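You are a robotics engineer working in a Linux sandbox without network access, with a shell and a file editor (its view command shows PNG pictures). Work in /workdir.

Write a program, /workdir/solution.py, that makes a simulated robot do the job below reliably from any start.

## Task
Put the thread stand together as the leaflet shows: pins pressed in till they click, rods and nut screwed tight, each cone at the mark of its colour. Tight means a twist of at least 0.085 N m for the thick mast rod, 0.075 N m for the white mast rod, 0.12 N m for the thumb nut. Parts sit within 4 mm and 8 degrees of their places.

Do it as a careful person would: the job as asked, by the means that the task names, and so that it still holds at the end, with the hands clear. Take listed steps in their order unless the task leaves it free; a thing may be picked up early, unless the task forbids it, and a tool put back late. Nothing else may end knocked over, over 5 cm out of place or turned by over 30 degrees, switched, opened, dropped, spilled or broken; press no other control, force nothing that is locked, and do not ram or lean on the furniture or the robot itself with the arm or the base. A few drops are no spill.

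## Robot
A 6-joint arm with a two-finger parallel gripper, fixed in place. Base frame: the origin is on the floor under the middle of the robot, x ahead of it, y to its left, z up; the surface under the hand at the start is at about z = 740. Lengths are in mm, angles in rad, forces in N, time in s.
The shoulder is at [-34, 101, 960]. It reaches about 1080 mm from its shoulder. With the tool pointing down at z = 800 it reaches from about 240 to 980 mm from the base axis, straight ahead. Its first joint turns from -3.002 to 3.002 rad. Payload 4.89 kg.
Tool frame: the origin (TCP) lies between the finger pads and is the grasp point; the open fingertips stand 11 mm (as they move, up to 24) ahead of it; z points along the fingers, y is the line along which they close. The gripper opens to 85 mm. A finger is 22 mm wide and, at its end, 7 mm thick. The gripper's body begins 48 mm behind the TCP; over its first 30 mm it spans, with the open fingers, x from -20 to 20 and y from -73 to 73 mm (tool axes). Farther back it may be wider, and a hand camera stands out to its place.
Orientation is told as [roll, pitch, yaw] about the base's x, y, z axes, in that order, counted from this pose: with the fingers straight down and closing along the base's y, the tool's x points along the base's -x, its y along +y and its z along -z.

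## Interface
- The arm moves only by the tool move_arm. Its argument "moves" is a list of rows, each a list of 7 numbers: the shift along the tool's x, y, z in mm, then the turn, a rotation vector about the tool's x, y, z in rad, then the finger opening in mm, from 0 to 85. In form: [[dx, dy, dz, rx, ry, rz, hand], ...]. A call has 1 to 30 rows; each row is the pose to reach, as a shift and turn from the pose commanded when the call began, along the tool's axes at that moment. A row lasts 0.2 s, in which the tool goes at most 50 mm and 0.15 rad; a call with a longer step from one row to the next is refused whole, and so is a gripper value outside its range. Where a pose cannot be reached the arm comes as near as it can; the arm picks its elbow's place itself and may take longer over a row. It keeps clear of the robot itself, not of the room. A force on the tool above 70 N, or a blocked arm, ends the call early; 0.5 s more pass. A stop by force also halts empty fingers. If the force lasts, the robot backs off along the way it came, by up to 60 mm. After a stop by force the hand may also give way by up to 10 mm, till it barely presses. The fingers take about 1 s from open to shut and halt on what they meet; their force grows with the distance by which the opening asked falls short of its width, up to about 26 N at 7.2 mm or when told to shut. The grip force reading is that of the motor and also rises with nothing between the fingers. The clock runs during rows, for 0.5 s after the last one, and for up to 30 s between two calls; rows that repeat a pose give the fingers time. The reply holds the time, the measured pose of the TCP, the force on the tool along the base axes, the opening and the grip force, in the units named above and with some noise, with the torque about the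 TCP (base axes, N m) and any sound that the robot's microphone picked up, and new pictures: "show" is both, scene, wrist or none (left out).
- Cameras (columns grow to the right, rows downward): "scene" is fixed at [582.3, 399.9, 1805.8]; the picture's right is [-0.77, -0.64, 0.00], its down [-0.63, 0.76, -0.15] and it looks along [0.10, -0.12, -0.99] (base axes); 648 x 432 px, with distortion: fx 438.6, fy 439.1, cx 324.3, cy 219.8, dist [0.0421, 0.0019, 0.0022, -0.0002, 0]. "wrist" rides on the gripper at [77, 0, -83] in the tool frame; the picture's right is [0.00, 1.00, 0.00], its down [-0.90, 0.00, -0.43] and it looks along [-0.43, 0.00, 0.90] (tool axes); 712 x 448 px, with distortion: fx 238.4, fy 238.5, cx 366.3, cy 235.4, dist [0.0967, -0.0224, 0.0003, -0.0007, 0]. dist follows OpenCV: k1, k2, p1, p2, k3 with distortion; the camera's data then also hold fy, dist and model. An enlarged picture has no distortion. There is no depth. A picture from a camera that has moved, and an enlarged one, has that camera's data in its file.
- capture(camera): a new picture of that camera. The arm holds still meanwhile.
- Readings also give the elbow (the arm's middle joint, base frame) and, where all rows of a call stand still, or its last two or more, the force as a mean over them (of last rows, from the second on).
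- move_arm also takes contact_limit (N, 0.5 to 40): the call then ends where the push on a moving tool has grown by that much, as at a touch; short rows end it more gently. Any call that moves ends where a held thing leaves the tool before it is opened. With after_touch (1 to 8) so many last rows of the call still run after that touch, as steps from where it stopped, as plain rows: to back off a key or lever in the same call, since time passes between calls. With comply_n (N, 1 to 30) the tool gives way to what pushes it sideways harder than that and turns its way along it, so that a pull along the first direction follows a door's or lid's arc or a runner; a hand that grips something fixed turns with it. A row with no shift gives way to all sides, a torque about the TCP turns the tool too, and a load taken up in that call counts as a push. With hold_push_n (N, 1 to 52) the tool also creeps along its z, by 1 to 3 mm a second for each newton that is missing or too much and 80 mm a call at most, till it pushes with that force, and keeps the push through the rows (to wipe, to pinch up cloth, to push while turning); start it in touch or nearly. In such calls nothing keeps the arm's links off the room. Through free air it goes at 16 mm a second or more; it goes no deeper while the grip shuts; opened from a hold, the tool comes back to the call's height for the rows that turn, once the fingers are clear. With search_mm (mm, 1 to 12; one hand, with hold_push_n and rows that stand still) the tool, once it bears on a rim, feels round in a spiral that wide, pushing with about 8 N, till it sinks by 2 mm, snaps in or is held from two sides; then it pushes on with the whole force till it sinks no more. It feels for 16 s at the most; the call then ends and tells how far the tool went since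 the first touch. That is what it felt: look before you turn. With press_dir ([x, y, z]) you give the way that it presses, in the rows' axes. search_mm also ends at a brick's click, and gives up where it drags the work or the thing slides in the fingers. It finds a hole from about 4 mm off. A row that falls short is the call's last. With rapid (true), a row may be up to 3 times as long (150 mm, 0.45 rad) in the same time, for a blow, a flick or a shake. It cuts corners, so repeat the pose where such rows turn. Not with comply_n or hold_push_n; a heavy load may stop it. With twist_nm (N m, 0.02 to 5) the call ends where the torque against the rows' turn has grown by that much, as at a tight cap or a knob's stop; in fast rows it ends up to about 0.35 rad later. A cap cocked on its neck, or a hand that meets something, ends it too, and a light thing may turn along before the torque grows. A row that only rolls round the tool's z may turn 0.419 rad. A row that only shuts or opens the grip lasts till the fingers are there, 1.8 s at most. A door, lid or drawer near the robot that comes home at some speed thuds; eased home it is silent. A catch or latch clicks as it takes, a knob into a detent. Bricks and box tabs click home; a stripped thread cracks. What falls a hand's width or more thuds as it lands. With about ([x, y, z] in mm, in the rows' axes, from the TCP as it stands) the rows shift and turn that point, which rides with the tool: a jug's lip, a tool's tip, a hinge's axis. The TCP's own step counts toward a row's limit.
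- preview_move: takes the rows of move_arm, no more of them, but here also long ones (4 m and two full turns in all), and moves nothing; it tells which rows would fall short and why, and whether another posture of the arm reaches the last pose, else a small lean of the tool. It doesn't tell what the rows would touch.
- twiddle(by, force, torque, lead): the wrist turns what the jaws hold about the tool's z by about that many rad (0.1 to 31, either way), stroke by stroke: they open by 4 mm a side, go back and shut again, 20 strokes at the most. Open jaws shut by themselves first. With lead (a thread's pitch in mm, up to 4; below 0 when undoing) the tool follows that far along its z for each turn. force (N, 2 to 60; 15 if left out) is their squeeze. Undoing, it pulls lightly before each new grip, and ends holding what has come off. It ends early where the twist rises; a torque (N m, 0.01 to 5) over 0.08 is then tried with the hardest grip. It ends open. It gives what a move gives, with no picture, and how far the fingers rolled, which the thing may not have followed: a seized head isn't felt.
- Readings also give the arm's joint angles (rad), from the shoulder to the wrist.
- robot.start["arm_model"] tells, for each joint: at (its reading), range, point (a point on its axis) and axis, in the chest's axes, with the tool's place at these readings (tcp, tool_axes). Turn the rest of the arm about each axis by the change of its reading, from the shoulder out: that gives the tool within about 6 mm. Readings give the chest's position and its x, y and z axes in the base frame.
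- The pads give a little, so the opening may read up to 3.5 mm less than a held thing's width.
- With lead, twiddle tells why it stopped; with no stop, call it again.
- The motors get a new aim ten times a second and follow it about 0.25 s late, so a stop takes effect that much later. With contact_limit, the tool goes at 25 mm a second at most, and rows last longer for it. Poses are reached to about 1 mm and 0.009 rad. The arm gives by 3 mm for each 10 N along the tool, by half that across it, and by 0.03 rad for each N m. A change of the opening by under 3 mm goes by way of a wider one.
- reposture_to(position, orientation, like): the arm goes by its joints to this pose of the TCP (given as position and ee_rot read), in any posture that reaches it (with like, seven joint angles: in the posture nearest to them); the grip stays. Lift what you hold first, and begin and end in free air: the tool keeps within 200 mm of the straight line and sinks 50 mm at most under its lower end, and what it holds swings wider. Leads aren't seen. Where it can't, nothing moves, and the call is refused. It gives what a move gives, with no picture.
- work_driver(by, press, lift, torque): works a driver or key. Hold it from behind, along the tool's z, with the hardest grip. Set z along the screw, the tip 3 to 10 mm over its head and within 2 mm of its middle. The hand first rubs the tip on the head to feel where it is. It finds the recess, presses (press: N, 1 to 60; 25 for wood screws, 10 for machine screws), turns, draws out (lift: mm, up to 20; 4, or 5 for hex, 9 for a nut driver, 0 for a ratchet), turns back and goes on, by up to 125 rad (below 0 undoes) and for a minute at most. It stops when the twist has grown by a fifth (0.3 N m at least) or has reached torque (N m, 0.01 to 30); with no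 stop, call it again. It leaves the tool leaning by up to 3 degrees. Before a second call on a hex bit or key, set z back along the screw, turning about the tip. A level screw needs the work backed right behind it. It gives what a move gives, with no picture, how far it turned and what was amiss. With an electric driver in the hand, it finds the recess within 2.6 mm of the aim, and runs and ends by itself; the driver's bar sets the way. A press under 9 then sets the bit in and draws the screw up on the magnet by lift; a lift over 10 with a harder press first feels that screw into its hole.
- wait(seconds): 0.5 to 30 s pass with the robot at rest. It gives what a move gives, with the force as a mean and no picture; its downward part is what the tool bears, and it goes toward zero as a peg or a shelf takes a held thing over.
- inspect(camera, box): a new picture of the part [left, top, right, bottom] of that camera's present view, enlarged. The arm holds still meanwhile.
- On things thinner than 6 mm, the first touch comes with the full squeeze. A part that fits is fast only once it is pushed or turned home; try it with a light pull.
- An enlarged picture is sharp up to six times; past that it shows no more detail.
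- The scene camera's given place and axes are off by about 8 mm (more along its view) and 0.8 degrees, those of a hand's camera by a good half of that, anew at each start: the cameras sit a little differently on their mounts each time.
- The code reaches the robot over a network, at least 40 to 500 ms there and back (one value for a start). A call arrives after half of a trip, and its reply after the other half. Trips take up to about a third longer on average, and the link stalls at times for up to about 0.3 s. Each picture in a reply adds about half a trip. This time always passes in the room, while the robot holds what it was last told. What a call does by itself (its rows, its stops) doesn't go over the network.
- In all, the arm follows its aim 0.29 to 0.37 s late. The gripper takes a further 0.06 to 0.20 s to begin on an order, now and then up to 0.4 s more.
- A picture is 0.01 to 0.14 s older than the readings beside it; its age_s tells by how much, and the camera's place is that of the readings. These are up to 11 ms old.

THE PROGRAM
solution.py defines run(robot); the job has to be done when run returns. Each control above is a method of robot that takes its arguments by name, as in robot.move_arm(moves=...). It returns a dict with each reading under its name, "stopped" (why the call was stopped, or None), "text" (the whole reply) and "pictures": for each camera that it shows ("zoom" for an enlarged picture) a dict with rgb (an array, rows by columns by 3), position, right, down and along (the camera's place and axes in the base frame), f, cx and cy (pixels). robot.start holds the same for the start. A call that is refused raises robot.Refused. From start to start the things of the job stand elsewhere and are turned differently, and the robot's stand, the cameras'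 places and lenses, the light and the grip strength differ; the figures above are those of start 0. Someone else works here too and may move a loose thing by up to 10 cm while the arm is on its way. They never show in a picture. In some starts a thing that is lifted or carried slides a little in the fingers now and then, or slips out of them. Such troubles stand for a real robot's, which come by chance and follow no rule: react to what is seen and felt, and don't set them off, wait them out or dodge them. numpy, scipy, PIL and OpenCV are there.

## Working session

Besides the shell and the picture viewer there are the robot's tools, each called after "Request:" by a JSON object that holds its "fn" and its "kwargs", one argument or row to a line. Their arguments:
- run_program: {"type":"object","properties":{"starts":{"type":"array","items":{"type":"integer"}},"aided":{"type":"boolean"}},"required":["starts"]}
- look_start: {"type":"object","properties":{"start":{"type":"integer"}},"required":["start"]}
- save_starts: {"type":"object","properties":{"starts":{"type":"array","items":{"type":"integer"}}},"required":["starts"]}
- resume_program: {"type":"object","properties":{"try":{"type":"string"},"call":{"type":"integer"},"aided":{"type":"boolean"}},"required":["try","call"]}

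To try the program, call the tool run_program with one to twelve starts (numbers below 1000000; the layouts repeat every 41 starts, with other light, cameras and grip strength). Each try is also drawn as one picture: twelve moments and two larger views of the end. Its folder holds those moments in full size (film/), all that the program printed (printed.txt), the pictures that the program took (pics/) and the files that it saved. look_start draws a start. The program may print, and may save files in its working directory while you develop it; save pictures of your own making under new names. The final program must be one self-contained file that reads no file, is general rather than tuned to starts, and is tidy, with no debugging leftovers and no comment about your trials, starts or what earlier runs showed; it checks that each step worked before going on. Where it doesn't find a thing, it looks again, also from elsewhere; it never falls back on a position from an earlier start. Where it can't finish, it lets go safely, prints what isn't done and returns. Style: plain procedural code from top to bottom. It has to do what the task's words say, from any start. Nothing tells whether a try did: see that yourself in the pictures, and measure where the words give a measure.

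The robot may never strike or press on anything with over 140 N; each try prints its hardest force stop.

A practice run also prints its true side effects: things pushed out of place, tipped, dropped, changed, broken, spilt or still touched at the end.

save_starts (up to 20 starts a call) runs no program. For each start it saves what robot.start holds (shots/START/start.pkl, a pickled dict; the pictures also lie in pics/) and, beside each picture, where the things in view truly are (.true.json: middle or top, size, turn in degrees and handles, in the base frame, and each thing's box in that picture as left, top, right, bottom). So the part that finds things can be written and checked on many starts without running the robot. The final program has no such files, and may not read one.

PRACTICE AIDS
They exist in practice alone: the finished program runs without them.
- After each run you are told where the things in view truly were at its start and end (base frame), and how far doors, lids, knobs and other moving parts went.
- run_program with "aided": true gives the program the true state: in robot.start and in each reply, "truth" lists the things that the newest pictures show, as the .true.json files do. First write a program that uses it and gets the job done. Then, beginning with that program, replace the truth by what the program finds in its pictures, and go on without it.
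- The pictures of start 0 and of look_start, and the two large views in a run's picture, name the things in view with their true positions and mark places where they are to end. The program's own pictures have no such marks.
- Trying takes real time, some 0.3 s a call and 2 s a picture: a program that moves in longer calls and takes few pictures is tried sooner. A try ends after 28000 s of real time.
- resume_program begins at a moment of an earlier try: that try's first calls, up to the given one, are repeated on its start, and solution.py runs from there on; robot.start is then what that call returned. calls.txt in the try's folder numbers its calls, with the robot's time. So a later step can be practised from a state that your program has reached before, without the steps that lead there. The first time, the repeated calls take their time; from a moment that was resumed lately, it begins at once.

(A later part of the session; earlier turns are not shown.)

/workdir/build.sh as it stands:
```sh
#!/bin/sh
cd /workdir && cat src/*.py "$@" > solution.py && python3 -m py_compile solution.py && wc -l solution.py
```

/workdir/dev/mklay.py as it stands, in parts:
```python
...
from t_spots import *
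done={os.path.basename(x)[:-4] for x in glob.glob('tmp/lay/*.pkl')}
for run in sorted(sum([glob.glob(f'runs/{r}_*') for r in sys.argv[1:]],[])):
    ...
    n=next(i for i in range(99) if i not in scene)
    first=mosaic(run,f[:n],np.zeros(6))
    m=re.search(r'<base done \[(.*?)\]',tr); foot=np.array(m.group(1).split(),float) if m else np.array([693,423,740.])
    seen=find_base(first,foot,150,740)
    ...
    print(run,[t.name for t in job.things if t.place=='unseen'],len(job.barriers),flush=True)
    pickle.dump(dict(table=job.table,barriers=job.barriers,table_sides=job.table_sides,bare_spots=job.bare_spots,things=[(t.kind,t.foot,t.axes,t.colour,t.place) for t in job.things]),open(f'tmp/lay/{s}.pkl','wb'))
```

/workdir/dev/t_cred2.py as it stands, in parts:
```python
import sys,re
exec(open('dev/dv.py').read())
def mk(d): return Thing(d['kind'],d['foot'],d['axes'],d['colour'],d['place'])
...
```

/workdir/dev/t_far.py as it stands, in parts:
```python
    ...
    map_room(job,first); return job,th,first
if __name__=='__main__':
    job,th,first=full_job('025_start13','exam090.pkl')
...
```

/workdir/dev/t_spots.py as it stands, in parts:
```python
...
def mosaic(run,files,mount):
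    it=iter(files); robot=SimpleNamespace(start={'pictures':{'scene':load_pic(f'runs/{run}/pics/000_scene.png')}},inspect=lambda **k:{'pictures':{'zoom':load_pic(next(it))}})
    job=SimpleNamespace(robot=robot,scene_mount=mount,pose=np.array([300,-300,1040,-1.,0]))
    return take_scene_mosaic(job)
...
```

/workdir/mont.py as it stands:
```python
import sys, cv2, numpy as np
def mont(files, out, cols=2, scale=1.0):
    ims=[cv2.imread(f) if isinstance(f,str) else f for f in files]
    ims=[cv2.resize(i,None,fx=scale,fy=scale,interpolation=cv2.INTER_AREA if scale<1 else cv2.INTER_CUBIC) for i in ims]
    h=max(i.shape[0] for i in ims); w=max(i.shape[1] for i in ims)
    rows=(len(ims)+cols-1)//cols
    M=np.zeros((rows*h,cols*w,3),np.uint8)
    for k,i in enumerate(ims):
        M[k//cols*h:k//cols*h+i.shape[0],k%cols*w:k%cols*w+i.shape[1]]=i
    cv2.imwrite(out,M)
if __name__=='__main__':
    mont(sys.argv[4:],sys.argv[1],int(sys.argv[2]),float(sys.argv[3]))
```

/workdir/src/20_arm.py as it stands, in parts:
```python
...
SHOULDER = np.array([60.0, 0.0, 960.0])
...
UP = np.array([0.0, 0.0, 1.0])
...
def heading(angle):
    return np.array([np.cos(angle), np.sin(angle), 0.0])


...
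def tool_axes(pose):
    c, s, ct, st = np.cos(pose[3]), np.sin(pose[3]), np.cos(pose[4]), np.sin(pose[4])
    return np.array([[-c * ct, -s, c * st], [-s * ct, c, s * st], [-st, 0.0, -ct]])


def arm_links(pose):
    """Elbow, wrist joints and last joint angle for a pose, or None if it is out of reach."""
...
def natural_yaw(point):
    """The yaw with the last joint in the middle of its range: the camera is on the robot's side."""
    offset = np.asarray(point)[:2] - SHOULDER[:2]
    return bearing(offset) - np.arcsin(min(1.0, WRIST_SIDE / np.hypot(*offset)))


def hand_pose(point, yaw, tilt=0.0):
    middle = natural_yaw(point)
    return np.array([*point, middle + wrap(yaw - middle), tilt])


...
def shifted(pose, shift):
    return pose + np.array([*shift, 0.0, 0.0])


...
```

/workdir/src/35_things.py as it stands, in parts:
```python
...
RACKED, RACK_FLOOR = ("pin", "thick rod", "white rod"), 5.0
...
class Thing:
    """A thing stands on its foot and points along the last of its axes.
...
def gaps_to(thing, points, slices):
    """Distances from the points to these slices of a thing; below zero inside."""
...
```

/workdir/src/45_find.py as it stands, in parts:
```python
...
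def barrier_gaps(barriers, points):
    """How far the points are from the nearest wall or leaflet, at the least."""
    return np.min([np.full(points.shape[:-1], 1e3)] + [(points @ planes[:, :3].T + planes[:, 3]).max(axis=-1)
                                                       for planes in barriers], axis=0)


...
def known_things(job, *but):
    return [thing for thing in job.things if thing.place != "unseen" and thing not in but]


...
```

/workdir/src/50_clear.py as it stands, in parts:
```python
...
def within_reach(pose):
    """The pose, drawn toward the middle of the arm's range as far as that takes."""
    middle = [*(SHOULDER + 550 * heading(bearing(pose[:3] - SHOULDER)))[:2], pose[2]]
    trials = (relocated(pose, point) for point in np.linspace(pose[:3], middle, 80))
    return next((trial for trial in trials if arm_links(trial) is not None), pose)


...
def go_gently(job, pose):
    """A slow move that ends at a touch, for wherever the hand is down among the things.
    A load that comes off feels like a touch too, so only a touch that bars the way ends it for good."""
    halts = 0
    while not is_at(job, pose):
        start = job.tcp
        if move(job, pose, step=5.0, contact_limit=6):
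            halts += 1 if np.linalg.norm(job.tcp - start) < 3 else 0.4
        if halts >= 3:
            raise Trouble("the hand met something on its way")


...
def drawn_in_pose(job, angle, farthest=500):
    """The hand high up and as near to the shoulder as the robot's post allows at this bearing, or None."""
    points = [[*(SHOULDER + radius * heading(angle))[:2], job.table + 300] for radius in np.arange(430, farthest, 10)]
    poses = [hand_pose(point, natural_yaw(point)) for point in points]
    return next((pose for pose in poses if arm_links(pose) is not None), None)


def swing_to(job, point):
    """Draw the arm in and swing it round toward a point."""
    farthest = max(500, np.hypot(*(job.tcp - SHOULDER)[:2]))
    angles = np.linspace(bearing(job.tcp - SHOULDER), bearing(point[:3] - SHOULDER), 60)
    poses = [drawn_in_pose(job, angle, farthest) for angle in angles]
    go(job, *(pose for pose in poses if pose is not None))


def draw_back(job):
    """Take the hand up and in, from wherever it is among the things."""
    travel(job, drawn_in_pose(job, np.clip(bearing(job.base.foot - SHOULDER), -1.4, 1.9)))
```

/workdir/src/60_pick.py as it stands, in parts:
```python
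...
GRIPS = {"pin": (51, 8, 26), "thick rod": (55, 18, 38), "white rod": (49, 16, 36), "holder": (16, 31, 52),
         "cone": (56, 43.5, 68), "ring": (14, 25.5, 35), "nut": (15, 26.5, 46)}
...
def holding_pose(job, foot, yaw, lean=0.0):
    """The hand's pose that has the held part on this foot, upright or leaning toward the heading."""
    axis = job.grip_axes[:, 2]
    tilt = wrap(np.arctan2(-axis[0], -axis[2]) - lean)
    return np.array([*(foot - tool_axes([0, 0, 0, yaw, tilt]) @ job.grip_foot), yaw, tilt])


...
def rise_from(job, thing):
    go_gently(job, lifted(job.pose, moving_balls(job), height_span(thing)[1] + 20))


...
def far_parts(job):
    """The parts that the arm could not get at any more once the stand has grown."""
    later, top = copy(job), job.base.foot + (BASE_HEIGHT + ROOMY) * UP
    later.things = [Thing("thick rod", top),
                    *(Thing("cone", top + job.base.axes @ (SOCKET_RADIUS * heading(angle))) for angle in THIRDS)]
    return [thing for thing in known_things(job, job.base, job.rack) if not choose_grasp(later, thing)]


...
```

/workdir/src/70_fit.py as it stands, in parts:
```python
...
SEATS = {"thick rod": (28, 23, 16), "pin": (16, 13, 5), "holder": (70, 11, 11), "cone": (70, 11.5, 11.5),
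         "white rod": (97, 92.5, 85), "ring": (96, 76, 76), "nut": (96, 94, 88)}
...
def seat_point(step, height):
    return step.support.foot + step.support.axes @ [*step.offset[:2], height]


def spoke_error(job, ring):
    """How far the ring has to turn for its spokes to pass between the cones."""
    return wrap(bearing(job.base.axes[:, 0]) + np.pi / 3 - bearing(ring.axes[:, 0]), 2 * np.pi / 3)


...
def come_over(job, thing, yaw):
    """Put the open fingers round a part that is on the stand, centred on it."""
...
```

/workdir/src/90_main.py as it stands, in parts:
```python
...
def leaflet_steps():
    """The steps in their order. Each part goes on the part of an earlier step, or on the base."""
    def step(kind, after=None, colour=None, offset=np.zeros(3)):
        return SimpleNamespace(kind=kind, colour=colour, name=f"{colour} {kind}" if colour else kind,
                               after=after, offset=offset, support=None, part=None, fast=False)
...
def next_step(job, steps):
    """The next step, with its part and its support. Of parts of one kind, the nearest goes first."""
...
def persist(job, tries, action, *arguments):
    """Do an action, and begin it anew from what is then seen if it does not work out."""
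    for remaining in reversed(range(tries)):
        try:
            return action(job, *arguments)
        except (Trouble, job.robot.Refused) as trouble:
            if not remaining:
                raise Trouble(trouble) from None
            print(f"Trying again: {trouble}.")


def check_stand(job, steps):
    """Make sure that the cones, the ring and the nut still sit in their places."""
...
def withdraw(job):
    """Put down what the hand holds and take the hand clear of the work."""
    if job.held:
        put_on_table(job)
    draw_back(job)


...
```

```bash
cd /workdir && python3 - <<'E'
s=open('dev/mklay.py').read()
s=s.replace("    first=mosaic(run,f[:n],np.zeros(6))\n","    try: first=mosaic(run,f[:n],np.zeros(6))\n    except StopIteration: done.discard(s); continue\n")
open('dev/mklay.py','w').write(s)
E
cat > dev/plansim.py <<'E'
"""planning-only simulation: ideal arm and ideal eyes; optional random shove of one loose thing"""
import sys,io,contextlib
exec(open('dev/dv.py').read())
LOG=[]
def move(job,*waypoints,**k):
    for w in waypoints:
        if arm_links(np.array(w,float)) is None: LOG.append('UNREACH')
        job.pose=np.array(w,float)
    job.tcp,job.axes=job.pose[:3].copy(),tool_axes(job.pose)
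    if job.held: job.held.foot,job.held.axes=job.tcp+job.axes@job.grip_foot,job.axes@job.grip_axes
def set_fingers(job,o):
    job.opening=float(o); job.width=float(o)
    if o==0 and job.near is not None: job.width=GRIPS[job.near.kind][1]
def refresh(job): pass
def pinpoint(job,thing): job.near=thing
def measure_grip(job,**k): return True
def locate_stand(job): pass
def give_way(job,*a): pass
def shows_in_place(job,step): step.part.foot=seat_point(step,SEATS[step.kind][2]); return True
def search(job,thing,seat):
    draw_back(job); swing_to(job,job.parking); swing_to(job,job.base.foot); thing.place='loose'
def feel_into_place(job,step):
    yaw=job.pose[3]+(spoke_error(job,job.held) if step.kind=='ring' else 0)
    move(job,holding_pose(job,seat_point(step,SEATS[step.kind][1]),yaw)); step.fast=step.kind=='pin'; return True
def take_hand_picture(*a): return None
def confirm(*a,**k): return True
def screw_tight(job,step):
    come_over(job,step.part,natural_yaw(step.part.foot)+1.2); step.part.foot=seat_point(step,SEATS[step.kind][2]); rise_from(job,step.part)
_put=put_on_table
def put_on_table(job):
    LOG.append('put '+job.held.name); t=job.held; _put(job); job.pose[2]+=0
_move0=move
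def move(job,*w,**k):
    if k.get('contact_limit')==2.5: w=[shifted(job.pose,-20*UP)]
    return _move0(job,*w,**k)
def shove(job,rng):
    for _ in range(200):
        c=[t for t in job.things if (t.place=='loose' and t.kind not in (*RACKED,'rack')) or (t is job.base and not any(o.place=='done' for o in job.things[2:]))]
        if not c: return
        t=c[rng.integers(len(c))]; d=rng.uniform(50,100)*heading(rng.uniform(0,7)); p=t.foot+d; r=t.shape.bulk[:,2].max()
        if (all(np.dot(s[:3],p)+s[3]<-r-5 for s in job.table_sides) and barrier_gaps(job.barriers,p+UP)>r+10 and np.hypot(*(p-SHOULDER)[:2])<1085
            and all(gaps_to(o,p+6*UP,o.shape.bulk)>r+8 for o in known_things(job,t))):
            t.foot=p; LOG.append(f'shove {t.name} {np.round(p[:2])}'); return
def simulate(s,seed=None):
    d=pickle.load(open(f'tmp/lay/{s}.pkl','rb')); LOG.clear()
    job=SimpleNamespace(robot=SimpleNamespace(Refused=KeyError),held=None,opening=85.,width=85.,near=None,**{k:v for k,v in d.items() if k!='things'})
    job.things=[Thing(*t) for t in d['things']]; job.base,job.rack=job.things[:2]
    move(job,within_reach(hand_pose(job.base.foot+190*UP,natural_yaw(job.base.foot))))
    job.parking=drawn_in_pose(job,-0.3)
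    steps=leaflet_steps(); rng=np.random.default_rng(seed); when=-2 if seed is None else rng.integers(-1,12)
    out=io.StringIO()
    try:
        with contextlib.redirect_stdout(out):
            if when==-1: shove(job,rng)
            for thing in far_parts(job): persist(job,8,bring_nearer,thing)
            for i,_ in enumerate(steps):
                if when==i: shove(job,rng); LOG.append(f'@{i}')
                persist(job,4,do_step,next_step(job,steps))
            check_stand(job,steps); withdraw(job)
        r='ok'
    except Trouble as e: r=f'FAIL {e}'
    print(s,seed,r,'|',*LOG,'|',*dict.fromkeys(out.getvalue().replace('Trying again: ','').split('\n')),flush=True)
    return job
if __name__=='__main__':
    lays=sorted(int(os.path.basename(x)[:-4]) for x in glob.glob('tmp/lay/*.pkl'))
    part,parts=int(sys.argv[1]),int(sys.argv[2])
    for seed in [None if a=='-' else int(a) for a in sys.argv[3:]]:
        for s in lays[part::parts]: simulate(s,None if seed is None else seed*1000+s)
E
timeout 560 python3 dev/mklay.py 028 025 2>&1 | tr '\n' ';'; cat tmp/ml1.txt | tail -n +12 | tr '\n' ';'
```

```text
025_start48 [] 3;025_start49 [] 2;025_start50 [] 2;025_start51 [] 3;025_start53 [] 3;028_start47 [] 3;028_start52 [] 3;028_start55 [] 4;028_start56 [] 3;028_start57 [] 3;028_start58 [] 3;028_start59 [] 3;028_start60 [] 3;029_start23 [] 3;029_start24 [] 3;029_start25 [] 3;029_start26 [] 3;029_start27 [] 2;029_start28 [] 3;029_start29 [] 3;029_start30 [] 2;029_start31 [] 3;
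```

```bash
cd /workdir && export OMP_NUM_THREADS=1 OPENBLAS_NUM_THREADS=1; time ( (timeout 560 python3 dev/plansim.py 0 2 - > tmp/p0.txt 2>&1 &); timeout 560 python3 dev/plansim.py 1 2 - > tmp/p1.txt 2>&1; sleep 10); cat tmp/p0.txt tmp/p1.txt | sort -n | cut -c1-200
```

```text
0 None ok | | 
13 None ok | put red cone | 
14 None ok | | 
15 None ok | | 
16 None ok | | 
17 None ok | | 
18 None ok | | 
19 None ok | | 
20 None ok | | 
21 None ok | | 
22 None ok | | 
23 None ok | | 
24 None ok | | 
25 None ok | | 
26 None ok | put holder | 
27 None ok | put green cone put red cone | the green cone was in the way. 
28 None ok | put green cone put holder | the green cone was in the way. 
29 None ok | | 
30 None ok | | 
31 None ok | | 
42 None ok | | 
43 None ok | | 
44 None ok | | 
45 None ok | | 
46 None ok | | 
47 None ok | | 
48 None ok | | 
49 None ok | | 
50 None ok | | 
51 None ok | | 
52 None ok | | 
53 None ok | | 
55 None ok | | 
56 None ok | | 
57 None ok | | 
58 None ok | | 
59 None ok | | 
60 None ok | | 
real	1m57.750s
user	1m45.542s
sys	0m0.127s
```

```bash
cd /workdir && export OMP_NUM_THREADS=1 OPENBLAS_NUM_THREADS=1; (timeout 570 python3 dev/plansim.py 0 2 1 2 3 4 5 > tmp/p0.txt 2>&1 &); timeout 570 python3 dev/plansim.py 1 2 1 2 3 4 5 > tmp/p1.txt 2>&1; cat tmp/p0.txt tmp/p1.txt | wc -l; cat tmp/p0.txt tmp/p1.txt | grep -v "ok |.*| $" | sort -n | cut -c1-220
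```

```text
190
20 2020 ok | shove red cone [281. 920.] put red cone | the red cone was in the way. 
27 1027 ok | put green cone put red cone shove red cone [447. 606.] @7 | the green cone was in the way. 
27 2027 ok | put green cone put red cone shove red cone [559. 701.] @7 | the green cone was in the way. 
27 3027 ok | put green cone put red cone shove holder [844. 587.] @3 | the green cone was in the way. 
27 4027 ok | put green cone put red cone shove blue cone [639. 588.] @8 | the green cone was in the way. 
27 5027 ok | put green cone put red cone shove green cone [578. 509.] @7 | the green cone was in the way. 
28 1028 ok | put green cone put holder shove ring [478. 117.] @6 | the green cone was in the way. 
28 2028 ok | put green cone put holder shove green cone [458. 534.] @6 | the green cone was in the way. 
28 3028 ok | put green cone put holder shove holder [626. 702.] @1 | the green cone was in the way. 
28 4028 ok | put green cone put holder shove nut [657. 205.] @2 | the green cone was in the way. 
28 5028 ok | put green cone put holder shove nut [692. 135.] @8 | the green cone was in the way. 
29 4029 ok | shove green cone [891. 682.] @9 put green cone | the green cone has to be gripped anew. 
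42 3042 ok | shove green cone [986. 551.] @9 put green cone | the green cone has to be gripped anew. 
46 4046 ok | shove green cone [909. 404.] @2 put green cone | the green cone was in the way. 
46 5046 ok | shove red cone [867. 475.] @3 put red cone | the red cone was in the way. 
50 3050 FAIL there is no room to grip the green cone | shove green cone [1002.  529.] @5 | there is no room to grip the green cone. 
```

```bash
cd /workdir && python3 dev/lint.py; ./build.sh dev/trace.py
```

```text
unused top: []
attrs never read: set()
long: []
2042 solution.py
```

Request:
{"fn": "run_program", "kwargs": {
  "starts": [32,33,34,35,36,37,38,39,40,68,99,69],
  "aided": false
}}

```text
start 32: the program ran to its end; ended at 1813 s after 763 calls; force stops 0; side effects: none; picture: runs/031_start32/film.png
truly, at the start (base frame, mm): thread stand base middle [550.0, -234.0, 754.0], turned -99.0 degrees; cone holder middle [1058.0, -346.0, 758.0], turned -90.0 degrees; red thread cone middle [772.0, -220.0, 782.0], turned -146.0 degrees; cone holder middle [812.0, -320.0, 758.0], turned 21.0 degrees; green thread cone middle [956.0, -358.0, 782.0], turned 5.0 degrees; cone holder middle [731.0, -327.0, 758.0], turned -129.0 degrees; blue thread cone middle [889.0, -181.0, 782.0], turned 52.0 degrees; thread guide ring middle [352.0, -408.0, 746.0], turned -100.0 degrees; spool pin middle [512.0, -401.0, 780.0], turned -143.0 degrees; spool pin middle [540.0, -437.0, 780.0], turned -143.0 degrees; spool pin middle [567.0, -473.0, 780.0], turned -143.0 degrees; thick mast rod middle [600.0, -517.0, 793.0], turned -143.0 degrees; white mast rod middle [633.0, -560.0, 793.0], turned -143.0 degrees; thumb nut middle [484.0, -573.0, 748.0], turned -132.0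 degrees
truly, at the end (base frame, mm): thread stand base middle [550.0, -234.0, 754.0], turned -99.0 degrees; cone holder middle [602.0, -242.0, 774.0], turned 48.0 degrees; red thread cone middle [531.0, -186.0, 798.0], turned -156.0 degrees; cone holder middle [518.0, -275.0, 774.0], turned -42.0 degrees; green thread cone middle [518.0, -275.0, 798.0], turned -72.0 degrees; cone holder middle [531.0, -186.0, 774.0], turned -131.0 degrees; blue thread cone middle [602.0, -243.0, 798.0], turned 36.0 degrees; thread guide ring middle [549.0, -234.0, 923.0], turned -69.0 degrees; spool pin middle [517.0, -275.0, 780.0], turned -179.0 degrees; thick mast rod middle [550.0, -234.0, 805.0], turned -58.0 degrees; white mast rod middle [550.0, -234.0, 890.0], turned -98.0 degrees; thumb nut middle [550.0, -234.0, 937.0], turned -104.0 degrees; pin block middle [573.0, -481.0, 750.0], turned -143.0 degrees
truly, parts that move: pink kit box inner wall turns from 90 (shut) to 0 (open) degrees: 0 at the start, 0 to 0 on the way, 0 at the end; pink kit box right front ear turns from 90 (shut) to 0 (open) degrees: -0 at the start, -0 to -0 on the way, -0 at the end
Trying again: the green cone was in the way.
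The thread stand is assembled.

start 33: the program ran to its end; ended at 1624 s after 762 calls; force stops 0; side effects: none; picture: runs/031_start33/film.png
truly, at the start (base frame, mm): thread stand base middle [678.0, 298.0, 754.0], turned -99.0 degrees; cone holder middle [518.0, 369.0, 758.0], turned -48.0 degrees; red thread cone middle [661.0, 582.0, 782.0], turned 90.0 degrees; cone holder middle [795.0, 399.0, 758.0], turned -129.0 degrees; green thread cone middle [865.0, 514.0, 782.0], turned 137.0 degrees; cone holder middle [765.0, 528.0, 758.0], turned 53.0 degrees; blue thread cone middle [516.0, 495.0, 782.0], turned -78.0 degrees; thread guide ring middle [550.0, 33.0, 746.0], turned -107.0 degrees; spool pin middle [487.0, 188.0, 780.0], turned -118.0 degrees; spool pin middle [527.0, 167.0, 780.0], turned -118.0 degrees; spool pin middle [566.0, 146.0, 780.0], turned -118.0 degrees; thick mast rod middle [615.0, 120.0, 793.0], turned -118.0 degrees; white mast rod middle [664.0, 94.0, 793.0], turned -118.0 degrees; thumb nut middle [839.0, 61.0, 748.0], turned -26.0 degrees; pin block middle [575.0, 141.0, 750.0], turned -118.0 degrees
truly, at the end (base frame, mm): thread stand base middle [678.0, 298.0, 754.0], turned -99.0 degrees; cone holder middle [660.0, 347.0, 774.0], turned -113.0 degrees; red thread cone middle [660.0, 347.0, 798.0], turned 14.0 degrees; green thread cone middle [644.0, 258.0, 798.0], turned 124.0 degrees; blue thread cone middle [728.0, 290.0, 798.0], turned -102.0 degrees; thread guide ring middle [677.0, 297.0, 923.0], turned -69.0 degrees; spool pin middle [659.0, 346.0, 780.0], turned -162.0 degrees; thick mast rod middle [678.0, 298.0, 805.0], turned -32.0 degrees; white mast rod middle [678.0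, 298.0, 890.0], turned -29.0 degrees; thumb nut middle [678.0, 298.0, 937.0], turned -38.0 degrees; pin block middle [575.0, 142.0, 750.0], turned -118.0 degrees; pink kit box right front ear middle [520.0, -123.0, 741.0], turned to -0.0 degrees (shut 90.0, open 0.0); pink kit box inner wall middle [626.0, -88.0, 741.0], turned to 0.0 degrees (shut 90.0, open 0.0)
truly, parts that move: pink kit box right front ear turns from 90 (shut) to 0 (open) degrees: -0 at the start, -0 to -0 on the way, -0 at the end; pink kit box inner wall turns from 90 (shut) to 0 (open) degrees: 0 at the start, 0 to 0 on the way, 0 at the end; pink kit box wall top turns from 90 (shut) to 0 (open) degrees: -0 at the start, -0 to -0 on the way, -0 at the end; pink kit box front wall turns from 90 (shut) to 0 (open) degrees: -0 at the start, -0 to -0 on the way, -0 at the end; pink kit box left front ear turns from 90 (shut) to 0 (open) degrees: -0 at the start, -0 to -0 on the way, -0 at the end
The thread stand is assembled.

start 34: the program ran to its end; ended at 1800 s after 687 calls; force stops 0; side effects: none; picture: runs/031_start34/film.png
truly, at the start (base frame, mm): thread stand base middle [316.0, 637.0, 754.0], turned -67.0 degrees; cone holder middle [257.0, 798.0, 758.0], turned -22.0 degrees; red thread cone middle [331.0, 984.0, 782.0], turned -119.0 degrees; cone holder middle [153.0, 622.0, 758.0], turned -5.0 degrees; green thread cone middle [323.0, 874.0, 782.0], turned -28.0 degrees; cone holder middle [95.0, 662.0, 758.0], turned -56.0 degrees; blue thread cone middle [105.0, 852.0, 782.0], turned 19.0 degrees; thread guide ring middle [381.0, 336.0, 746.0], turned 122.0 degrees; spool pin middle [353.0, 473.0, 780.0], turned -54.0 degrees; spool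 pin middle [389.0, 500.0, 780.0], turned -54.0 degrees; spool pin middle [426.0, 526.0, 780.0], turned -54.0 degrees; thick mast rod middle [470.0, 559.0, 793.0], turned -54.0 degrees; white mast rod middle [515.0, 591.0, 793.0], turned -54.0 degrees; thumb nut middle [641.0, 520.0, 748.0], turned -51.0 degrees; pin block middle [434.0, 532.0, 750.0], turned -54.0 degrees
truly, at the end (base frame, mm): thread stand base middle [316.0, 637.0, 754.0], turned -68.0 degrees; red thread cone middle [275.0, 669.0, 798.0], turned 175.0 degrees; green thread cone middle [309.0, 586.0, 798.0], turned -37.0 degrees; blue thread cone middle [362.0, 657.0, 798.0], turned -4.0 degrees; thread guide ring middle [315.0, 637.0, 923.0], turned -158.0 degrees; spool pin middle [274.0, 669.0, 780.0], turned 4.0 degrees; thick mast rod middle [316.0, 637.0, 805.0], turned 30.0 degrees; white mast rod middle [316.0, 637.0, 890.0], turned 29.0 degrees; thumb nut middle [316.0, 637.0, 937.0], turned 5.0 degrees; pin block middle [433.0, 533.0, 750.0], turned -54.0 degrees; pink kit box right front ear middle [505.0, 230.0, 741.0], turned to -0.0 degrees (shut 90.0, open 0.0)
truly, parts that move: pink kit box right back ear turns from 90 (shut) to 0 (open) degrees: 0 at the start, 0 to 0 on the way, 0 at the end; pink kit box right side turns from 90 (shut) to 0 (open) degrees: -0 at the start, -0 to -0 on the way, -0 at the end; pink kit box right front ear turns from 90 (shut) to 0 (open) degrees: -0 at the start, -0 to -0 on the way, -0 at the end; pink kit box inner wall turns from 90 (shut) to 0 (open) degrees: 0 at the start, 0 to 0 on the way, 0 at the end; pink kit box wall top turns from 90 (shut) to 0 (open) degrees: -0 at the start, -0 to -0 on the way, -0 at the end; pink kit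 box left front ear turns from 90 (shut) to 0 (open) degrees: -0 at the start, -0 to -0 on the way, -0 at the end
The thread stand is assembled.

start 35: the program ran to its end; ended at 1888 s after 933 calls; force stops 0; side effects: none; picture: runs/031_start35/film.png
truly, at the start (base frame, mm): thread stand base middle [603.0, -173.0, 754.0], turned -90.0 degrees; cone holder middle [910.0, -295.0, 758.0], turned 124.0 degrees; red thread cone middle [1024.0, -252.0, 782.0], turned 72.0 degrees; cone holder middle [861.0, -39.0, 758.0], turned 24.0 degrees; green thread cone middle [826.0, -310.0, 782.0], turned -125.0 degrees; cone holder middle [753.0, -116.0, 758.0], turned -2.0 degrees; blue thread cone middle [886.0, -161.0, 782.0], turned -69.0 degrees; thread guide ring middle [408.0, -303.0, 746.0], turned -62.0 degrees; spool pin middle [547.0, -339.0, 780.0], turned -151.0 degrees; spool pin middle [568.0, -379.0, 780.0], turned -151.0 degrees; spool pin middle [590.0, -418.0, 780.0], turned -151.0 degrees; thick mast rod middle [616.0, -466.0, 793.0], turned -151.0 degrees; white mast rod middle [643.0, -515.0, 793.0], turned -151.0 degrees; thumb nut middle [645.0, -590.0, 748.0], turned -148.0 degrees; pin block middle [595.0, -427.0, 750.0], turned -151.0 degrees
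truly, at the end (base frame, mm): thread stand base middle [603.0, -173.0, 754.0], turned -90.0 degrees; red thread cone middle [577.0, -126.0, 798.0], turned 65.0 degrees; cone holder middle [577.0, -218.0, 774.0], turned -51.0 degrees; green thread cone middle [578.0, -218.0, 798.0], turned 180.0 degrees; blue thread cone middle [655.0, -172.0, 798.0], turned -78.0 degrees; thread guide ring middle [603.0, -172.0, 923.0], turned -60.0 degrees; spool pin middle [577.0, -218.0, 780.0], turned 170.0 degrees; thick mast rod middle [603.0, -173.0, 805.0], turned 49.0 degrees; white mast rod middle [603.0, -173.0, 890.0], turned -58.0 degrees; thumb nut middle [603.0, -173.0, 937.0], turned -111.0 degrees; pin block middle [571.0, -404.0, 750.0], turned -159.0 degrees
truly, parts that move: pink kit box inner wall turns from 90 (shut) to 0 (open) degrees: 0 at the start, 0 to 0 on the way, 0 at the end; pink kit box right front ear turns from 90 (shut) to 0 (open) degrees: -0 at the start, -0 to -0 on the way, -0 at the end; pink kit box wall top turns from 90 (shut) to 0 (open) degrees: -0 at the start, -0 to -0 on the way, -0 at the end; pink kit box left front ear turns from 90 (shut) to 0 (open) degrees: -0 at the start, -0 to -0 on the way, -0 at the end
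Trying again: the thick rod slipped out of the fingers.
Trying again: the thick rod has to be gripped anew.
Trying again: the fingers did not shut on the pin.
Trying again: the pin has to be gripped anew.
The thread stand is assembled.

start 36: the program ran to its end; ended at 2308 s after 1097 calls; force stops 0; side effects: none; picture: runs/031_start36/film.png
truly, at the start (base frame, mm): thread stand base middle [755.0, 293.0, 754.0], turned -115.0 degrees; cone holder middle [555.0, 368.0, 758.0], turned 171.0 degrees; red thread cone middle [903.0, 557.0, 782.0], turned 110.0 degrees; cone holder middle [564.0, 201.0, 758.0], turned 146.0 degrees; green thread cone middle [947.0, 440.0, 782.0], turned -6.0 degrees; cone holder middle [626.0, 617.0, 758.0], turned -178.0 degrees; blue thread cone middle [715.0, 517.0, 782.0], turned 40.0 degrees; thread guide ring middle [507.0, 92.0, 746.0], turned -44.0 degrees; spool pin middle [652.0, 156.0, 780.0], turned -112.0 degrees; spool pin middle [694.0, 140.0, 780.0], turned -112.0 degrees; spool pin middle [736.0, 123.0, 780.0], turned -112.0 degrees; thick mast rod middle [787.0, 103.0, 793.0], turned -112.0 degrees; white mast rod middle [838.0, 82.0, 793.0], turned -112.0 degrees; thumb nut middle [736.0, 54.0, 748.0], turned -100.0 degrees; pin block middle [745.0, 119.0, 750.0], turned -112.0 degrees; pink kit box right front ear middle [590.0, -123.0, 741.0], turned to -0.0 degrees (shut 90.0, open 0.0)
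truly, at the end (base frame, mm): thread stand base middle [755.0, 293.0, 754.0], turned -115.0 degrees; red thread cone middle [749.0, 344.0, 798.0], turned 44.0 degrees; cone holder middle [750.0, 344.0, 774.0], turned -157.0 degrees; green thread cone middle [712.0, 264.0, 798.0], turned -13.0 degrees; blue thread cone middle [803.0, 271.0, 798.0], turned 21.0 degrees; thread guide ring middle [755.0, 293.0, 923.0], turned 35.0 degrees; spool pin middle [750.0, 344.0, 780.0], turned -59.0 degrees; thick mast rod middle [755.0, 293.0, 805.0], turned -31.0 degrees; white mast rod middle [755.0, 293.0, 890.0], turned -25.0 degrees; thumb nut middle [755.0, 293.0, 937.0], turned -116.0 degrees; pin block middle [745.0, 119.0, 750.0], turned -112.0 degrees; pink kit box right front ear middle [590.0, -123.0, 741.0], turned to -0.0 degrees (shut 90.0, open 0.0)
truly, parts that move: pink kit box right front ear turns from 90 (shut) to 0 (open) degrees: -0 at the start, -0 to -0 on the way, -0 at the end; pink kit box right side turns from 90 (shut) to 0 (open) degrees: -0 at the start, -0 to -0 on the way, -0 at the end; pink kit box inner wall turns from 90 (shut) to 0 (open) degrees: 0 at the start, 0 to 0 on the way, 0 at the end
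The thread stand is assembled.

start 37: the program ran to its end; ended at 1682 s after 862 calls; force stops 0; side effects: none; picture: runs/031_start37/film.png
truly, at the start (base frame, mm): thread stand base middle [691.0, 393.0, 754.0], turned -111.0 degrees; cone holder middle [494.0, 491.0, 758.0], turned -129.0 degrees; red thread cone middle [736.0, 594.0, 782.0], turned 21.0 degrees; cone holder middle [867.0, 592.0, 758.0], turned -134.0 degrees; green thread cone middle [857.0, 482.0, 782.0], turned -97.0 degrees; cone holder middle [806.0, 544.0, 758.0], turned 133.0 degrees; blue thread cone middle [591.0, 595.0, 782.0], turned -91.0 degrees; thread guide ring middle [423.0, 74.0, 746.0], turned 167.0 degrees; spool pin middle [527.0, 261.0, 780.0], turned -113.0 degrees; spool pin middle [569.0, 243.0, 780.0], turned -113.0 degrees; spool pin middle [610.0, 226.0, 780.0], turned -113.0 degrees; thick mast rod middle [661.0, 205.0, 793.0], turned -113.0 degrees; white mast rod middle [712.0, 183.0, 793.0], turned -113.0 degrees; thumb nut middle [730.0, 104.0, 748.0], turned -86.0 degrees; pin block middle [620.0, 222.0, 750.0], turned -113.0 degrees
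truly, at the end (base frame, mm): thread stand base middle [691.0, 393.0, 754.0], turned -112.0 degrees; red thread cone middle [683.0, 445.0, 798.0], turned 53.0 degrees; green thread cone middle [650.0, 359.0, 798.0], turned -100.0 degrees; blue thread cone middle [738.0, 373.0, 798.0], turned -109.0 degrees; thread guide ring middle [691.0, 392.0, 923.0], turned 159.0 degrees; spool pin middle [683.0, 444.0, 781.0], turned -69.0 degrees; thick mast rod middle [691.0, 393.0, 805.0], turned -28.0 degrees; white mast rod middle [691.0, 393.0, 890.0], turned -25.0 degrees; thumb nut middle [691.0, 393.0, 937.0], turned -29.0 degrees; pin block middle [619.0, 221.0, 750.0], turned -113.0 degrees; pink kit box right front ear middle [520.0, -53.0, 741.0], turned to -0.0 degrees (shut 90.0, open 0.0); pink kit box inner wall middle [626.0, -18.0, 741.0], turned to 0.0 degrees (shut 90.0, open 0.0); pink kit box wall top middle [622.0, -44.0, 741.0], turned to -0.0 degrees (shut 90.0, open 0.0)
truly, parts that move: pink kit box right side turns from 90 (shut) to 0 (open) degrees: -0 at the start, -0 to -0 on the way, -0 at the end; pink kit box right front ear turns from 90 (shut) to 0 (open) degrees: -0 at the start, -0 to -0 on the way, -0 at the end; pink kit box inner wall turns from 90 (shut) to 0 (open) degrees: 0 at the start, 0 to 0 on the way, 0 at the end; pink kit box wall top turns from 90 (shut) to 0 (open) degrees: -0 at the start, -0 to -0 on the way, -0 at the end
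The thread stand is assembled.

start 38: the program ran to its end; ended at 2214 s after 1068 calls; force stops 0; side effects: none; picture: runs/031_start38/film.png
truly, at the start (base frame, mm): thread stand base middle [678.0, 298.0, 754.0], turned -99.0 degrees; cone holder middle [778.0, 546.0, 758.0], turned 133.0 degrees; red thread cone middle [864.0, 562.0, 782.0], turned -96.0 degrees; cone holder middle [459.0, 440.0, 758.0], turned -5.0 degrees; green thread cone middle [800.0, 474.0, 782.0], turned -71.0 degrees; cone holder middle [852.0, 406.0, 758.0], turned -102.0 degrees; blue thread cone middle [612.0, 563.0, 782.0], turned -10.0 degrees; thread guide ring middle [519.0, 66.0, 746.0], turned 50.0 degrees; spool pin middle [591.0, 155.0, 780.0], turned -100.0 degrees; spool pin middle [635.0, 147.0, 780.0], turned -100.0 degrees; spool pin middle [679.0, 139.0, 780.0], turned -100.0 degrees; thick mast rod middle [733.0, 129.0, 793.0], turned -100.0 degrees; white mast rod middle [787.0, 119.0, 793.0], turned -100.0 degrees; thumb nut middle [804.0, 70.0, 748.0], turned -126.0 degrees; pin block middle [689.0, 137.0, 750.0], turned -100.0 degrees; pink kit box inner wall middle [626.0, -88.0, 741.0], turned to 0.0 degrees (shut 90.0, open 0.0)
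truly, at the end (base frame, mm): thread stand base middle [678.0, 298.0, 754.0], turned -99.0 degrees; red thread cone middle [660.0, 346.0, 798.0], turned -155.0 degrees; cone holder middle [660.0, 346.0, 774.0], turned -68.0 degrees; green thread cone middle [646.0, 257.0, 798.0], turned -70.0 degrees; blue thread cone middle [730.0, 289.0, 798.0], turned -35.0 degrees; thread guide ring middle [679.0, 298.0, 923.0], turned 49.0 degrees; spool pin middle [660.0, 346.0, 780.0], turned -129.0 degrees; thick mast rod middle [678.0, 298.0, 805.0], turned -17.0 degrees; white mast rod middle [678.0, 298.0, 890.0], turned -16.0 degrees; thumb nut middle [678.0, 298.0, 937.0], turned -13.0 degrees; pin block middle [689.0, 137.0, 750.0], turned -100.0 degrees; pink kit box right front ear middle [520.0, -123.0, 741.0], turned to -0.0 degrees (shut 90.0, open 0.0); pink kit box inner wall middle [626.0, -88.0, 741.0], turned to 0.0 degrees (shut 90.0, open 0.0)
truly, parts that move: pink kit box inner wall turns from 90 (shut) to 0 (open) degrees: 0 at the start, 0 to 0 on the way, 0 at the end; pink kit box right front ear turns from 90 (shut) to 0 (open) degrees: -0 at the start, -0 to -0 on the way, -0 at the end; pink kit box right side turns from 90 (shut) to 0 (open) degrees: -0 at the start, -0 to -0 on the way, -0 at the end; pink kit box left front ear turns from 90 (shut) to 0 (open) degrees: -0 at the start, -0 to -0 on the way, -0 at the end; pink kit box wall top turns from 90 (shut) to 0 (open) degrees: -0 at the start, -0 to -0 on the way, -0 at the end; pink kit box front wall turns from 90 (shut) to 0 (open) degrees: -0 at the start, -0 to -0 on the way, -0 at the end
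Trying again: the holder slipped out of the fingers.
The thread stand is assembled.

start 39: the program ran to its end; ended at 2148 s after 1028 calls; force stops 0; side effects: none; picture: runs/031_start39/film.png
truly, at the start (base frame, mm): thread stand base middle [678.0, 298.0, 754.0], turned -99.0 degrees; cone holder middle [794.0, 528.0, 758.0], turned 110.0 degrees; red thread cone middle [728.0, 588.0, 782.0], turned -160.0 degrees; cone holder middle [481.0, 435.0, 758.0], turned -123.0 degrees; green thread cone middle [841.0, 398.0, 782.0], turned -69.0 degrees; cone holder middle [610.0, 482.0, 758.0], turned 160.0 degrees; blue thread cone middle [534.0, 536.0, 782.0], turned 131.0 degrees; thread guide ring middle [487.0, 20.0, 746.0], turned 123.0 degrees; spool pin middle [551.0, 165.0, 780.0], turned -106.0 degrees; spool pin middle [594.0, 152.0, 780.0], turned -106.0 degrees; spool pin middle [638.0, 140.0, 780.0], turned -106.0 degrees; thick mast rod middle [690.0, 124.0, 793.0], turned -106.0 degrees; white mast rod middle [743.0, 109.0, 793.0], turned -106.0 degrees; thumb nut middle [714.0, -33.0, 748.0], turned -171.0 degrees; pink kit box right front ear middle [520.0, -123.0, 741.0], turned to -0.0 degrees (shut 90.0, open 0.0); pink kit box wall top middle [622.0, -115.0, 741.0], turned to -0.0 degrees (shut 90.0, open 0.0)
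truly, at the end (base frame, mm): thread stand base middle [677.0, 298.0, 754.0], turned -99.0 degrees; red thread cone middle [660.0, 348.0, 798.0], turned 135.0 degrees; cone holder middle [659.0, 347.0, 774.0], turned -78.0 degrees; green thread cone middle [645.0, 258.0, 798.0], turned -66.0 degrees; blue thread cone middle [728.0, 290.0, 798.0], turned 105.0 degrees; thread guide ring middle [678.0, 298.0, 923.0], turned 170.0 degrees; spool pin middle [659.0, 347.0, 780.0], turned -134.0 degrees; thick mast rod middle [677.0, 298.0, 805.0], turned -51.0 degrees; white mast rod middle [677.0, 298.0, 890.0], turned -20.0 degrees; thumb nut middle [677.0, 298.0, 937.0], turned 171.0 degrees; pin block middle [647.0, 138.0, 750.0], turned -106.0 degrees; pink kit box right front ear middle [520.0, -123.0, 741.0], turned to -0.0 degrees (shut 90.0, open 0.0); pink kit box inner wall middle [626.0, -88.0, 741.0], turned to 0.0 degrees (shut 90.0, open 0.0)
truly, parts that move: pink kit box right front ear turns from 90 (shut) to 0 (open) degrees: -0 at the start, -0 to -0 on the way, -0 at the end; pink kit box wall top turns from 90 (shut) to 0 (open) degrees: -0 at the start, -0 to -0 on the way, -0 at the end; pink kit box inner wall turns from 90 (shut) to 0 (open) degrees: 0 at the start, 0 to 0 on the way, 0 at the end; pink kit box left front ear turns from 90 (shut) to 0 (open) degrees: -0 at the start, -0 to -0 on the way, -0 at the end; pink kit box front wall turns from 90 (shut) to 0 (open) degrees: -0 at the start, -0 to -0 on the way, -0 at the end
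The thread stand is assembled.

start 40: the program ran to its end; ended at 1784 s after 847 calls; force stops 0; side effects: none; picture: runs/031_start40/film.png
truly, at the start (base frame, mm): thread stand base middle [597.0, -464.0, 754.0], turned -153.0 degrees; cone holder middle [862.0, -289.0, 758.0], turned -106.0 degrees; red thread cone middle [838.0, -358.0, 782.0], turned -159.0 degrees; cone holder middle [764.0, -482.0, 758.0], turned -51.0 degrees; green thread cone middle [847.0, -488.0, 782.0], turned -12.0 degrees; cone holder middle [608.0, -282.0, 758.0], turned -13.0 degrees; blue thread cone middle [718.0, -253.0, 782.0], turned 121.0 degrees; thread guide ring middle [287.0, -533.0, 746.0], turned -149.0 degrees; spool pin middle [366.0, -374.0, 780.0], turned -161.0 degrees; spool pin middle [381.0, -417.0, 780.0], turned -161.0 degrees; spool pin middle [396.0, -459.0, 780.0], turned -161.0 degrees; thick mast rod middle [414.0, -511.0, 793.0], turned -161.0 degrees; white mast rod middle [432.0, -563.0, 793.0], turned -161.0 degrees; thumb nut middle [475.0, -731.0, 748.0], turned 88.0 degrees; pin block middle [399.0, -469.0, 750.0], turned -161.0 degrees; pink kit box right front ear middle [180.0, -655.0, 741.0], turned to -0.0 degrees (shut 90.0, open 0.0)
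truly, at the end (base frame, mm): thread stand base middle [597.0, -464.0, 754.0], turned -153.0 degrees; red thread cone middle [626.0, -421.0, 798.0], turned 154.0 degrees; green thread cone middle [546.0, -461.0, 798.0], turned -19.0 degrees; blue thread cone middle [621.0, -509.0, 798.0], turned 100.0 degrees; thread guide ring middle [598.0, -464.0, 923.0], turned -124.0 degrees; thick mast rod middle [597.0, -464.0, 805.0], turned -75.0 degrees; white mast rod middle [597.0, -464.0, 890.0], turned -75.0 degrees; thumb nut middle [597.0, -464.0, 937.0], turned 117.0 degrees; pin block middle [400.0, -468.0, 750.0], turned -161.0 degrees
truly, parts that move: pink kit box right front ear turns from 90 (shut) to 0 (open) degrees: -0 at the start, -0 to -0 on the way, -0 at the end; pink kit box inner wall turns from 90 (shut) to 0 (open) degrees: 0 at the start, 0 to 0 on the way, 0 at the end; pink kit box wall top turns from 90 (shut) to 0 (open) degrees: -0 at the start, -0 to -0 on the way, -0 at the end; pink kit box front wall turns from 90 (shut) to 0 (open) degrees: -0 at the start, -0 to -0 on the way, -0 at the end; pink kit box left front ear turns from 90 (shut) to 0 (open) degrees: -0 at the start, -0 to -0 on the way, -0 at the end; pink kit box right side turns from 90 (shut) to 0 (open) degrees: -0 at the start, -0 to -0 on the way, -0 at the end; pink kit box left side turns from 90 (shut) to 0 (open) degrees: -0 at the start, -0 to -0 on the way, -0 at the end
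Trying again: the green cone slipped out of the fingers.
The thread stand is assembled.

start 68: the program ran to its end; ended at 1814 s after 779 calls; force stops 0; side effects: none; picture: runs/031_start68/film.png
truly, at the start (base frame, mm): thread stand base middle [693.0, 423.0, 754.0], turned -102.0 degrees; cone holder middle [764.0, 683.0, 758.0], turned -40.0 degrees; red thread cone middle [921.0, 643.0, 782.0], turned 47.0 degrees; cone holder middle [600.0, 663.0, 758.0], turned 34.0 degrees; green thread cone middle [842.0, 565.0, 782.0], turned -58.0 degrees; cone holder middle [794.0, 615.0, 758.0], turned -130.0 degrees; blue thread cone middle [571.0, 569.0, 782.0], turned 30.0 degrees; thread guide ring middle [883.0, 74.0, 746.0], turned 115.0 degrees; spool pin middle [591.0, 204.0, 780.0], turned -85.0 degrees; spool pin middle [636.0, 208.0, 780.0], turned -85.0 degrees; spool pin middle [681.0, 211.0, 780.0], turned -85.0 degrees; thick mast rod middle [736.0, 216.0, 793.0], turned -85.0 degrees; white mast rod middle [790.0, 220.0, 793.0], turned -85.0 degrees; thumb nut middle [837.0, 185.0, 748.0], turned -71.0 degrees; pink kit box wall top middle [658.0, -8.0, 741.0], turned to -0.0 degrees (shut 90.0, open 0.0); pink kit box front wall middle [653.0, -35.0, 741.0], turned to -0.0 degrees (shut 90.0, open 0.0)
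truly, at the end (base frame, mm): thread stand base middle [692.0, 423.0, 754.0], turned -102.0 degrees; red thread cone middle [676.0, 473.0, 798.0], turned -175.0 degrees; green thread cone middle [657.0, 386.0, 798.0], turned -75.0 degrees; cone holder middle [657.0, 385.0, 774.0], turned -139.0 degrees; blue thread cone middle [742.0, 413.0, 798.0], turned 13.0 degrees; thread guide ring middle [692.0, 423.0, 923.0], turned 167.0 degrees; spool pin middle [676.0, 472.0, 780.0], turned -19.0 degrees; thick mast rod middle [692.0, 423.0, 805.0], turned 1.0 degrees; white mast rod middle [692.0, 423.0, 890.0], turned 1.0 degrees; thumb nut middle [692.0, 423.0, 937.0], turned -104.0 degrees; pin block middle [690.0, 214.0, 750.0], turned -85.0 degrees; pink kit box right front ear middle [555.0, -17.0, 741.0], turned to -0.0 degrees (shut 90.0, open 0.0); pink kit box inner wall middle [662.0, 18.0, 741.0], turned to 0.0 degrees (shut 90.0, open 0.0)
truly, parts that move: pink kit box wall top turns from 90 (shut) to 0 (open) degrees: -0 at the start, -0 to -0 on the way, -0 at the end; pink kit box front wall turns from 90 (shut) to 0 (open) degrees: -0 at the start, -0 to -0 on the way, -0 at the end; pink kit box right front ear turns from 90 (shut) to 0 (open) degrees: -0 at the start, -0 to -0 on the way, -0 at the end; pink kit box right side turns from 90 (shut) to 0 (open) degrees: -0 at the start, -0 to -0 on the way, -0 at the end; pink kit box inner wall turns from 90 (shut) to 0 (open) degrees: 0 at the start, 0 to 0 on the way, 0 at the end; pink kit box left front ear turns from 90 (shut) to 0 (open) degrees: -0 at the start, -0 to -0 on the way, -0 at the end
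Trying again: the green cone was in the way.
The thread stand is assembled.

start 99: the program ran to its end; ended at 1700 s after 816 calls; force stops 0; side effects: none; picture: runs/031_start99/film.png
truly, at the start (base frame, mm): thread stand base middle [687.0, 353.0, 754.0], turned -107.0 degrees; cone holder middle [618.0, 642.0, 758.0], turned 162.0 degrees; red thread cone middle [822.0, 579.0, 782.0], turned -84.0 degrees; cone holder middle [904.0, 441.0, 758.0], turned 123.0 degrees; green thread cone middle [935.0, 587.0, 782.0], turned -141.0 degrees; cone holder middle [801.0, 492.0, 758.0], turned 21.0 degrees; blue thread cone middle [599.0, 528.0, 782.0], turned -79.0 degrees; thread guide ring middle [508.0, 103.0, 746.0], turned 109.0 degrees; spool pin middle [629.0, 188.0, 780.0], turned -101.0 degrees; spool pin middle [673.0, 179.0, 780.0], turned -101.0 degrees; spool pin middle [717.0, 170.0, 780.0], turned -101.0 degrees; thick mast rod middle [771.0, 159.0, 793.0], turned -101.0 degrees; white mast rod middle [825.0, 148.0, 793.0], turned -101.0 degrees; thumb nut middle [759.0, 75.0, 748.0], turned -131.0 degrees; pink kit box right front ear middle [555.0, -88.0, 741.0], turned to -0.0 degrees (shut 90.0, open 0.0); pink kit box inner wall middle [662.0, -53.0, 741.0], turned to 0.0 degrees (shut 90.0, open 0.0)
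truly, at the end (base frame, mm): thread stand base middle [687.0, 353.0, 754.0], turned -107.0 degrees; red thread cone middle [675.0, 404.0, 798.0], turned -151.0 degrees; green thread cone middle [649.0, 317.0, 798.0], turned -110.0 degrees; blue thread cone middle [737.0, 337.0, 798.0], turned -97.0 degrees; thread guide ring middle [687.0, 353.0, 923.0], turned 162.0 degrees; spool pin middle [675.0, 404.0, 780.0], turned -138.0 degrees; thick mast rod middle [687.0, 353.0, 805.0], turned -15.0 degrees; white mast rod middle [687.0, 353.0, 890.0], turned -14.0 degrees; thumb nut middle [687.0, 353.0, 937.0], turned -152.0 degrees; pin block middle [727.0, 168.0, 750.0], turned -101.0 degrees; pink kit box right front ear middle [555.0, -88.0, 741.0], turned to -0.0 degrees (shut 90.0, open 0.0)
truly, parts that move: pink kit box right front ear turns from 90 (shut) to 0 (open) degrees: -0 at the start, -0 to -0 on the way, -0 at the end; pink kit box inner wall turns from 90 (shut) to 0 (open) degrees: 0 at the start, 0 to 0 on the way, 0 at the end; pink kit box right side turns from 90 (shut) to 0 (open) degrees: -0 at the start, -0 to -0 on the way, -0 at the end
The thread stand is assembled.

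start 69: the program ran to its end; ended at 1901 s after 762 calls; force stops 0; side effects: none; picture: runs/031_start69/film.png
truly, at the start (base frame, mm): thread stand base middle [706.0, 439.0, 754.0], turned -95.0 degrees; cone holder middle [823.0, 570.0, 758.0], turned -43.0 degrees; red thread cone middle [754.0, 651.0, 782.0], turned 177.0 degrees; cone holder middle [631.0, 646.0, 758.0], turned -17.0 degrees; green thread cone middle [875.0, 529.0, 782.0], turned 35.0 degrees; cone holder middle [911.0, 597.0, 758.0], turned 44.0 degrees; blue thread cone middle [500.0, 598.0, 782.0], turned 106.0 degrees; thread guide ring middle [480.0, 186.0, 746.0], turned -120.0 degrees; spool pin middle [645.0, 281.0, 780.0], turned -119.0 degrees; spool pin middle [684.0, 259.0, 780.0], turned -119.0 degrees; spool pin middle [724.0, 237.0, 780.0], turned -119.0 degrees; thick mast rod middle [772.0, 211.0, 793.0], turned -119.0 degrees; white mast rod middle [820.0, 184.0, 793.0], turned -119.0 degrees; thumb nut middle [607.0, 159.0, 748.0], turned -91.0 degrees; pink kit box right front ear middle [555.0, -17.0, 741.0], turned to -0.0 degrees (shut 90.0, open 0.0); pink kit box inner wall middle [662.0, 18.0, 741.0], turned to 0.0 degrees (shut 90.0, open 0.0)
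truly, at the end (base frame, mm): thread stand base middle [706.0, 439.0, 754.0], turned -95.0 degrees; red thread cone middle [683.0, 487.0, 798.0], turned 120.0 degrees; green thread cone middle [676.0, 397.0, 798.0], turned 22.0 degrees; cone holder middle [683.0, 486.0, 774.0], turned 98.0 degrees; blue thread cone middle [758.0, 434.0, 798.0], turned 85.0 degrees; thread guide ring middle [705.0, 439.0, 923.0], turned -65.0 degrees; spool pin middle [684.0, 486.0, 781.0], turned -158.0 degrees; thick mast rod middle [706.0, 439.0, 805.0], turned -31.0 degrees; white mast rod middle [706.0, 439.0, 890.0], turned -29.0 degrees; thumb nut middle [706.0, 439.0, 937.0], turned -61.0 degrees; pink kit box right front ear middle [555.0, -17.0, 741.0], turned to -0.0 degrees (shut 90.0, open 0.0); pin block middle [732.0, 232.0, 750.0], turned -119.0 degrees
truly, parts that move: pink kit box right front ear turns from 90 (shut) to 0 (open) degrees: -0 at the start, -0 to -0 on the way, -0 at the end; pink kit box inner wall turns from 90 (shut) to 0 (open) degrees: 0 at the start, 0 to 0 on the way, 0 at the end; pink kit box right side turns from 90 (shut) to 0 (open) degrees: -0 at the start, -0 to -0 on the way, -0 at the end
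Trying again: the green cone was in the way.
The thread stand is assembled.
```

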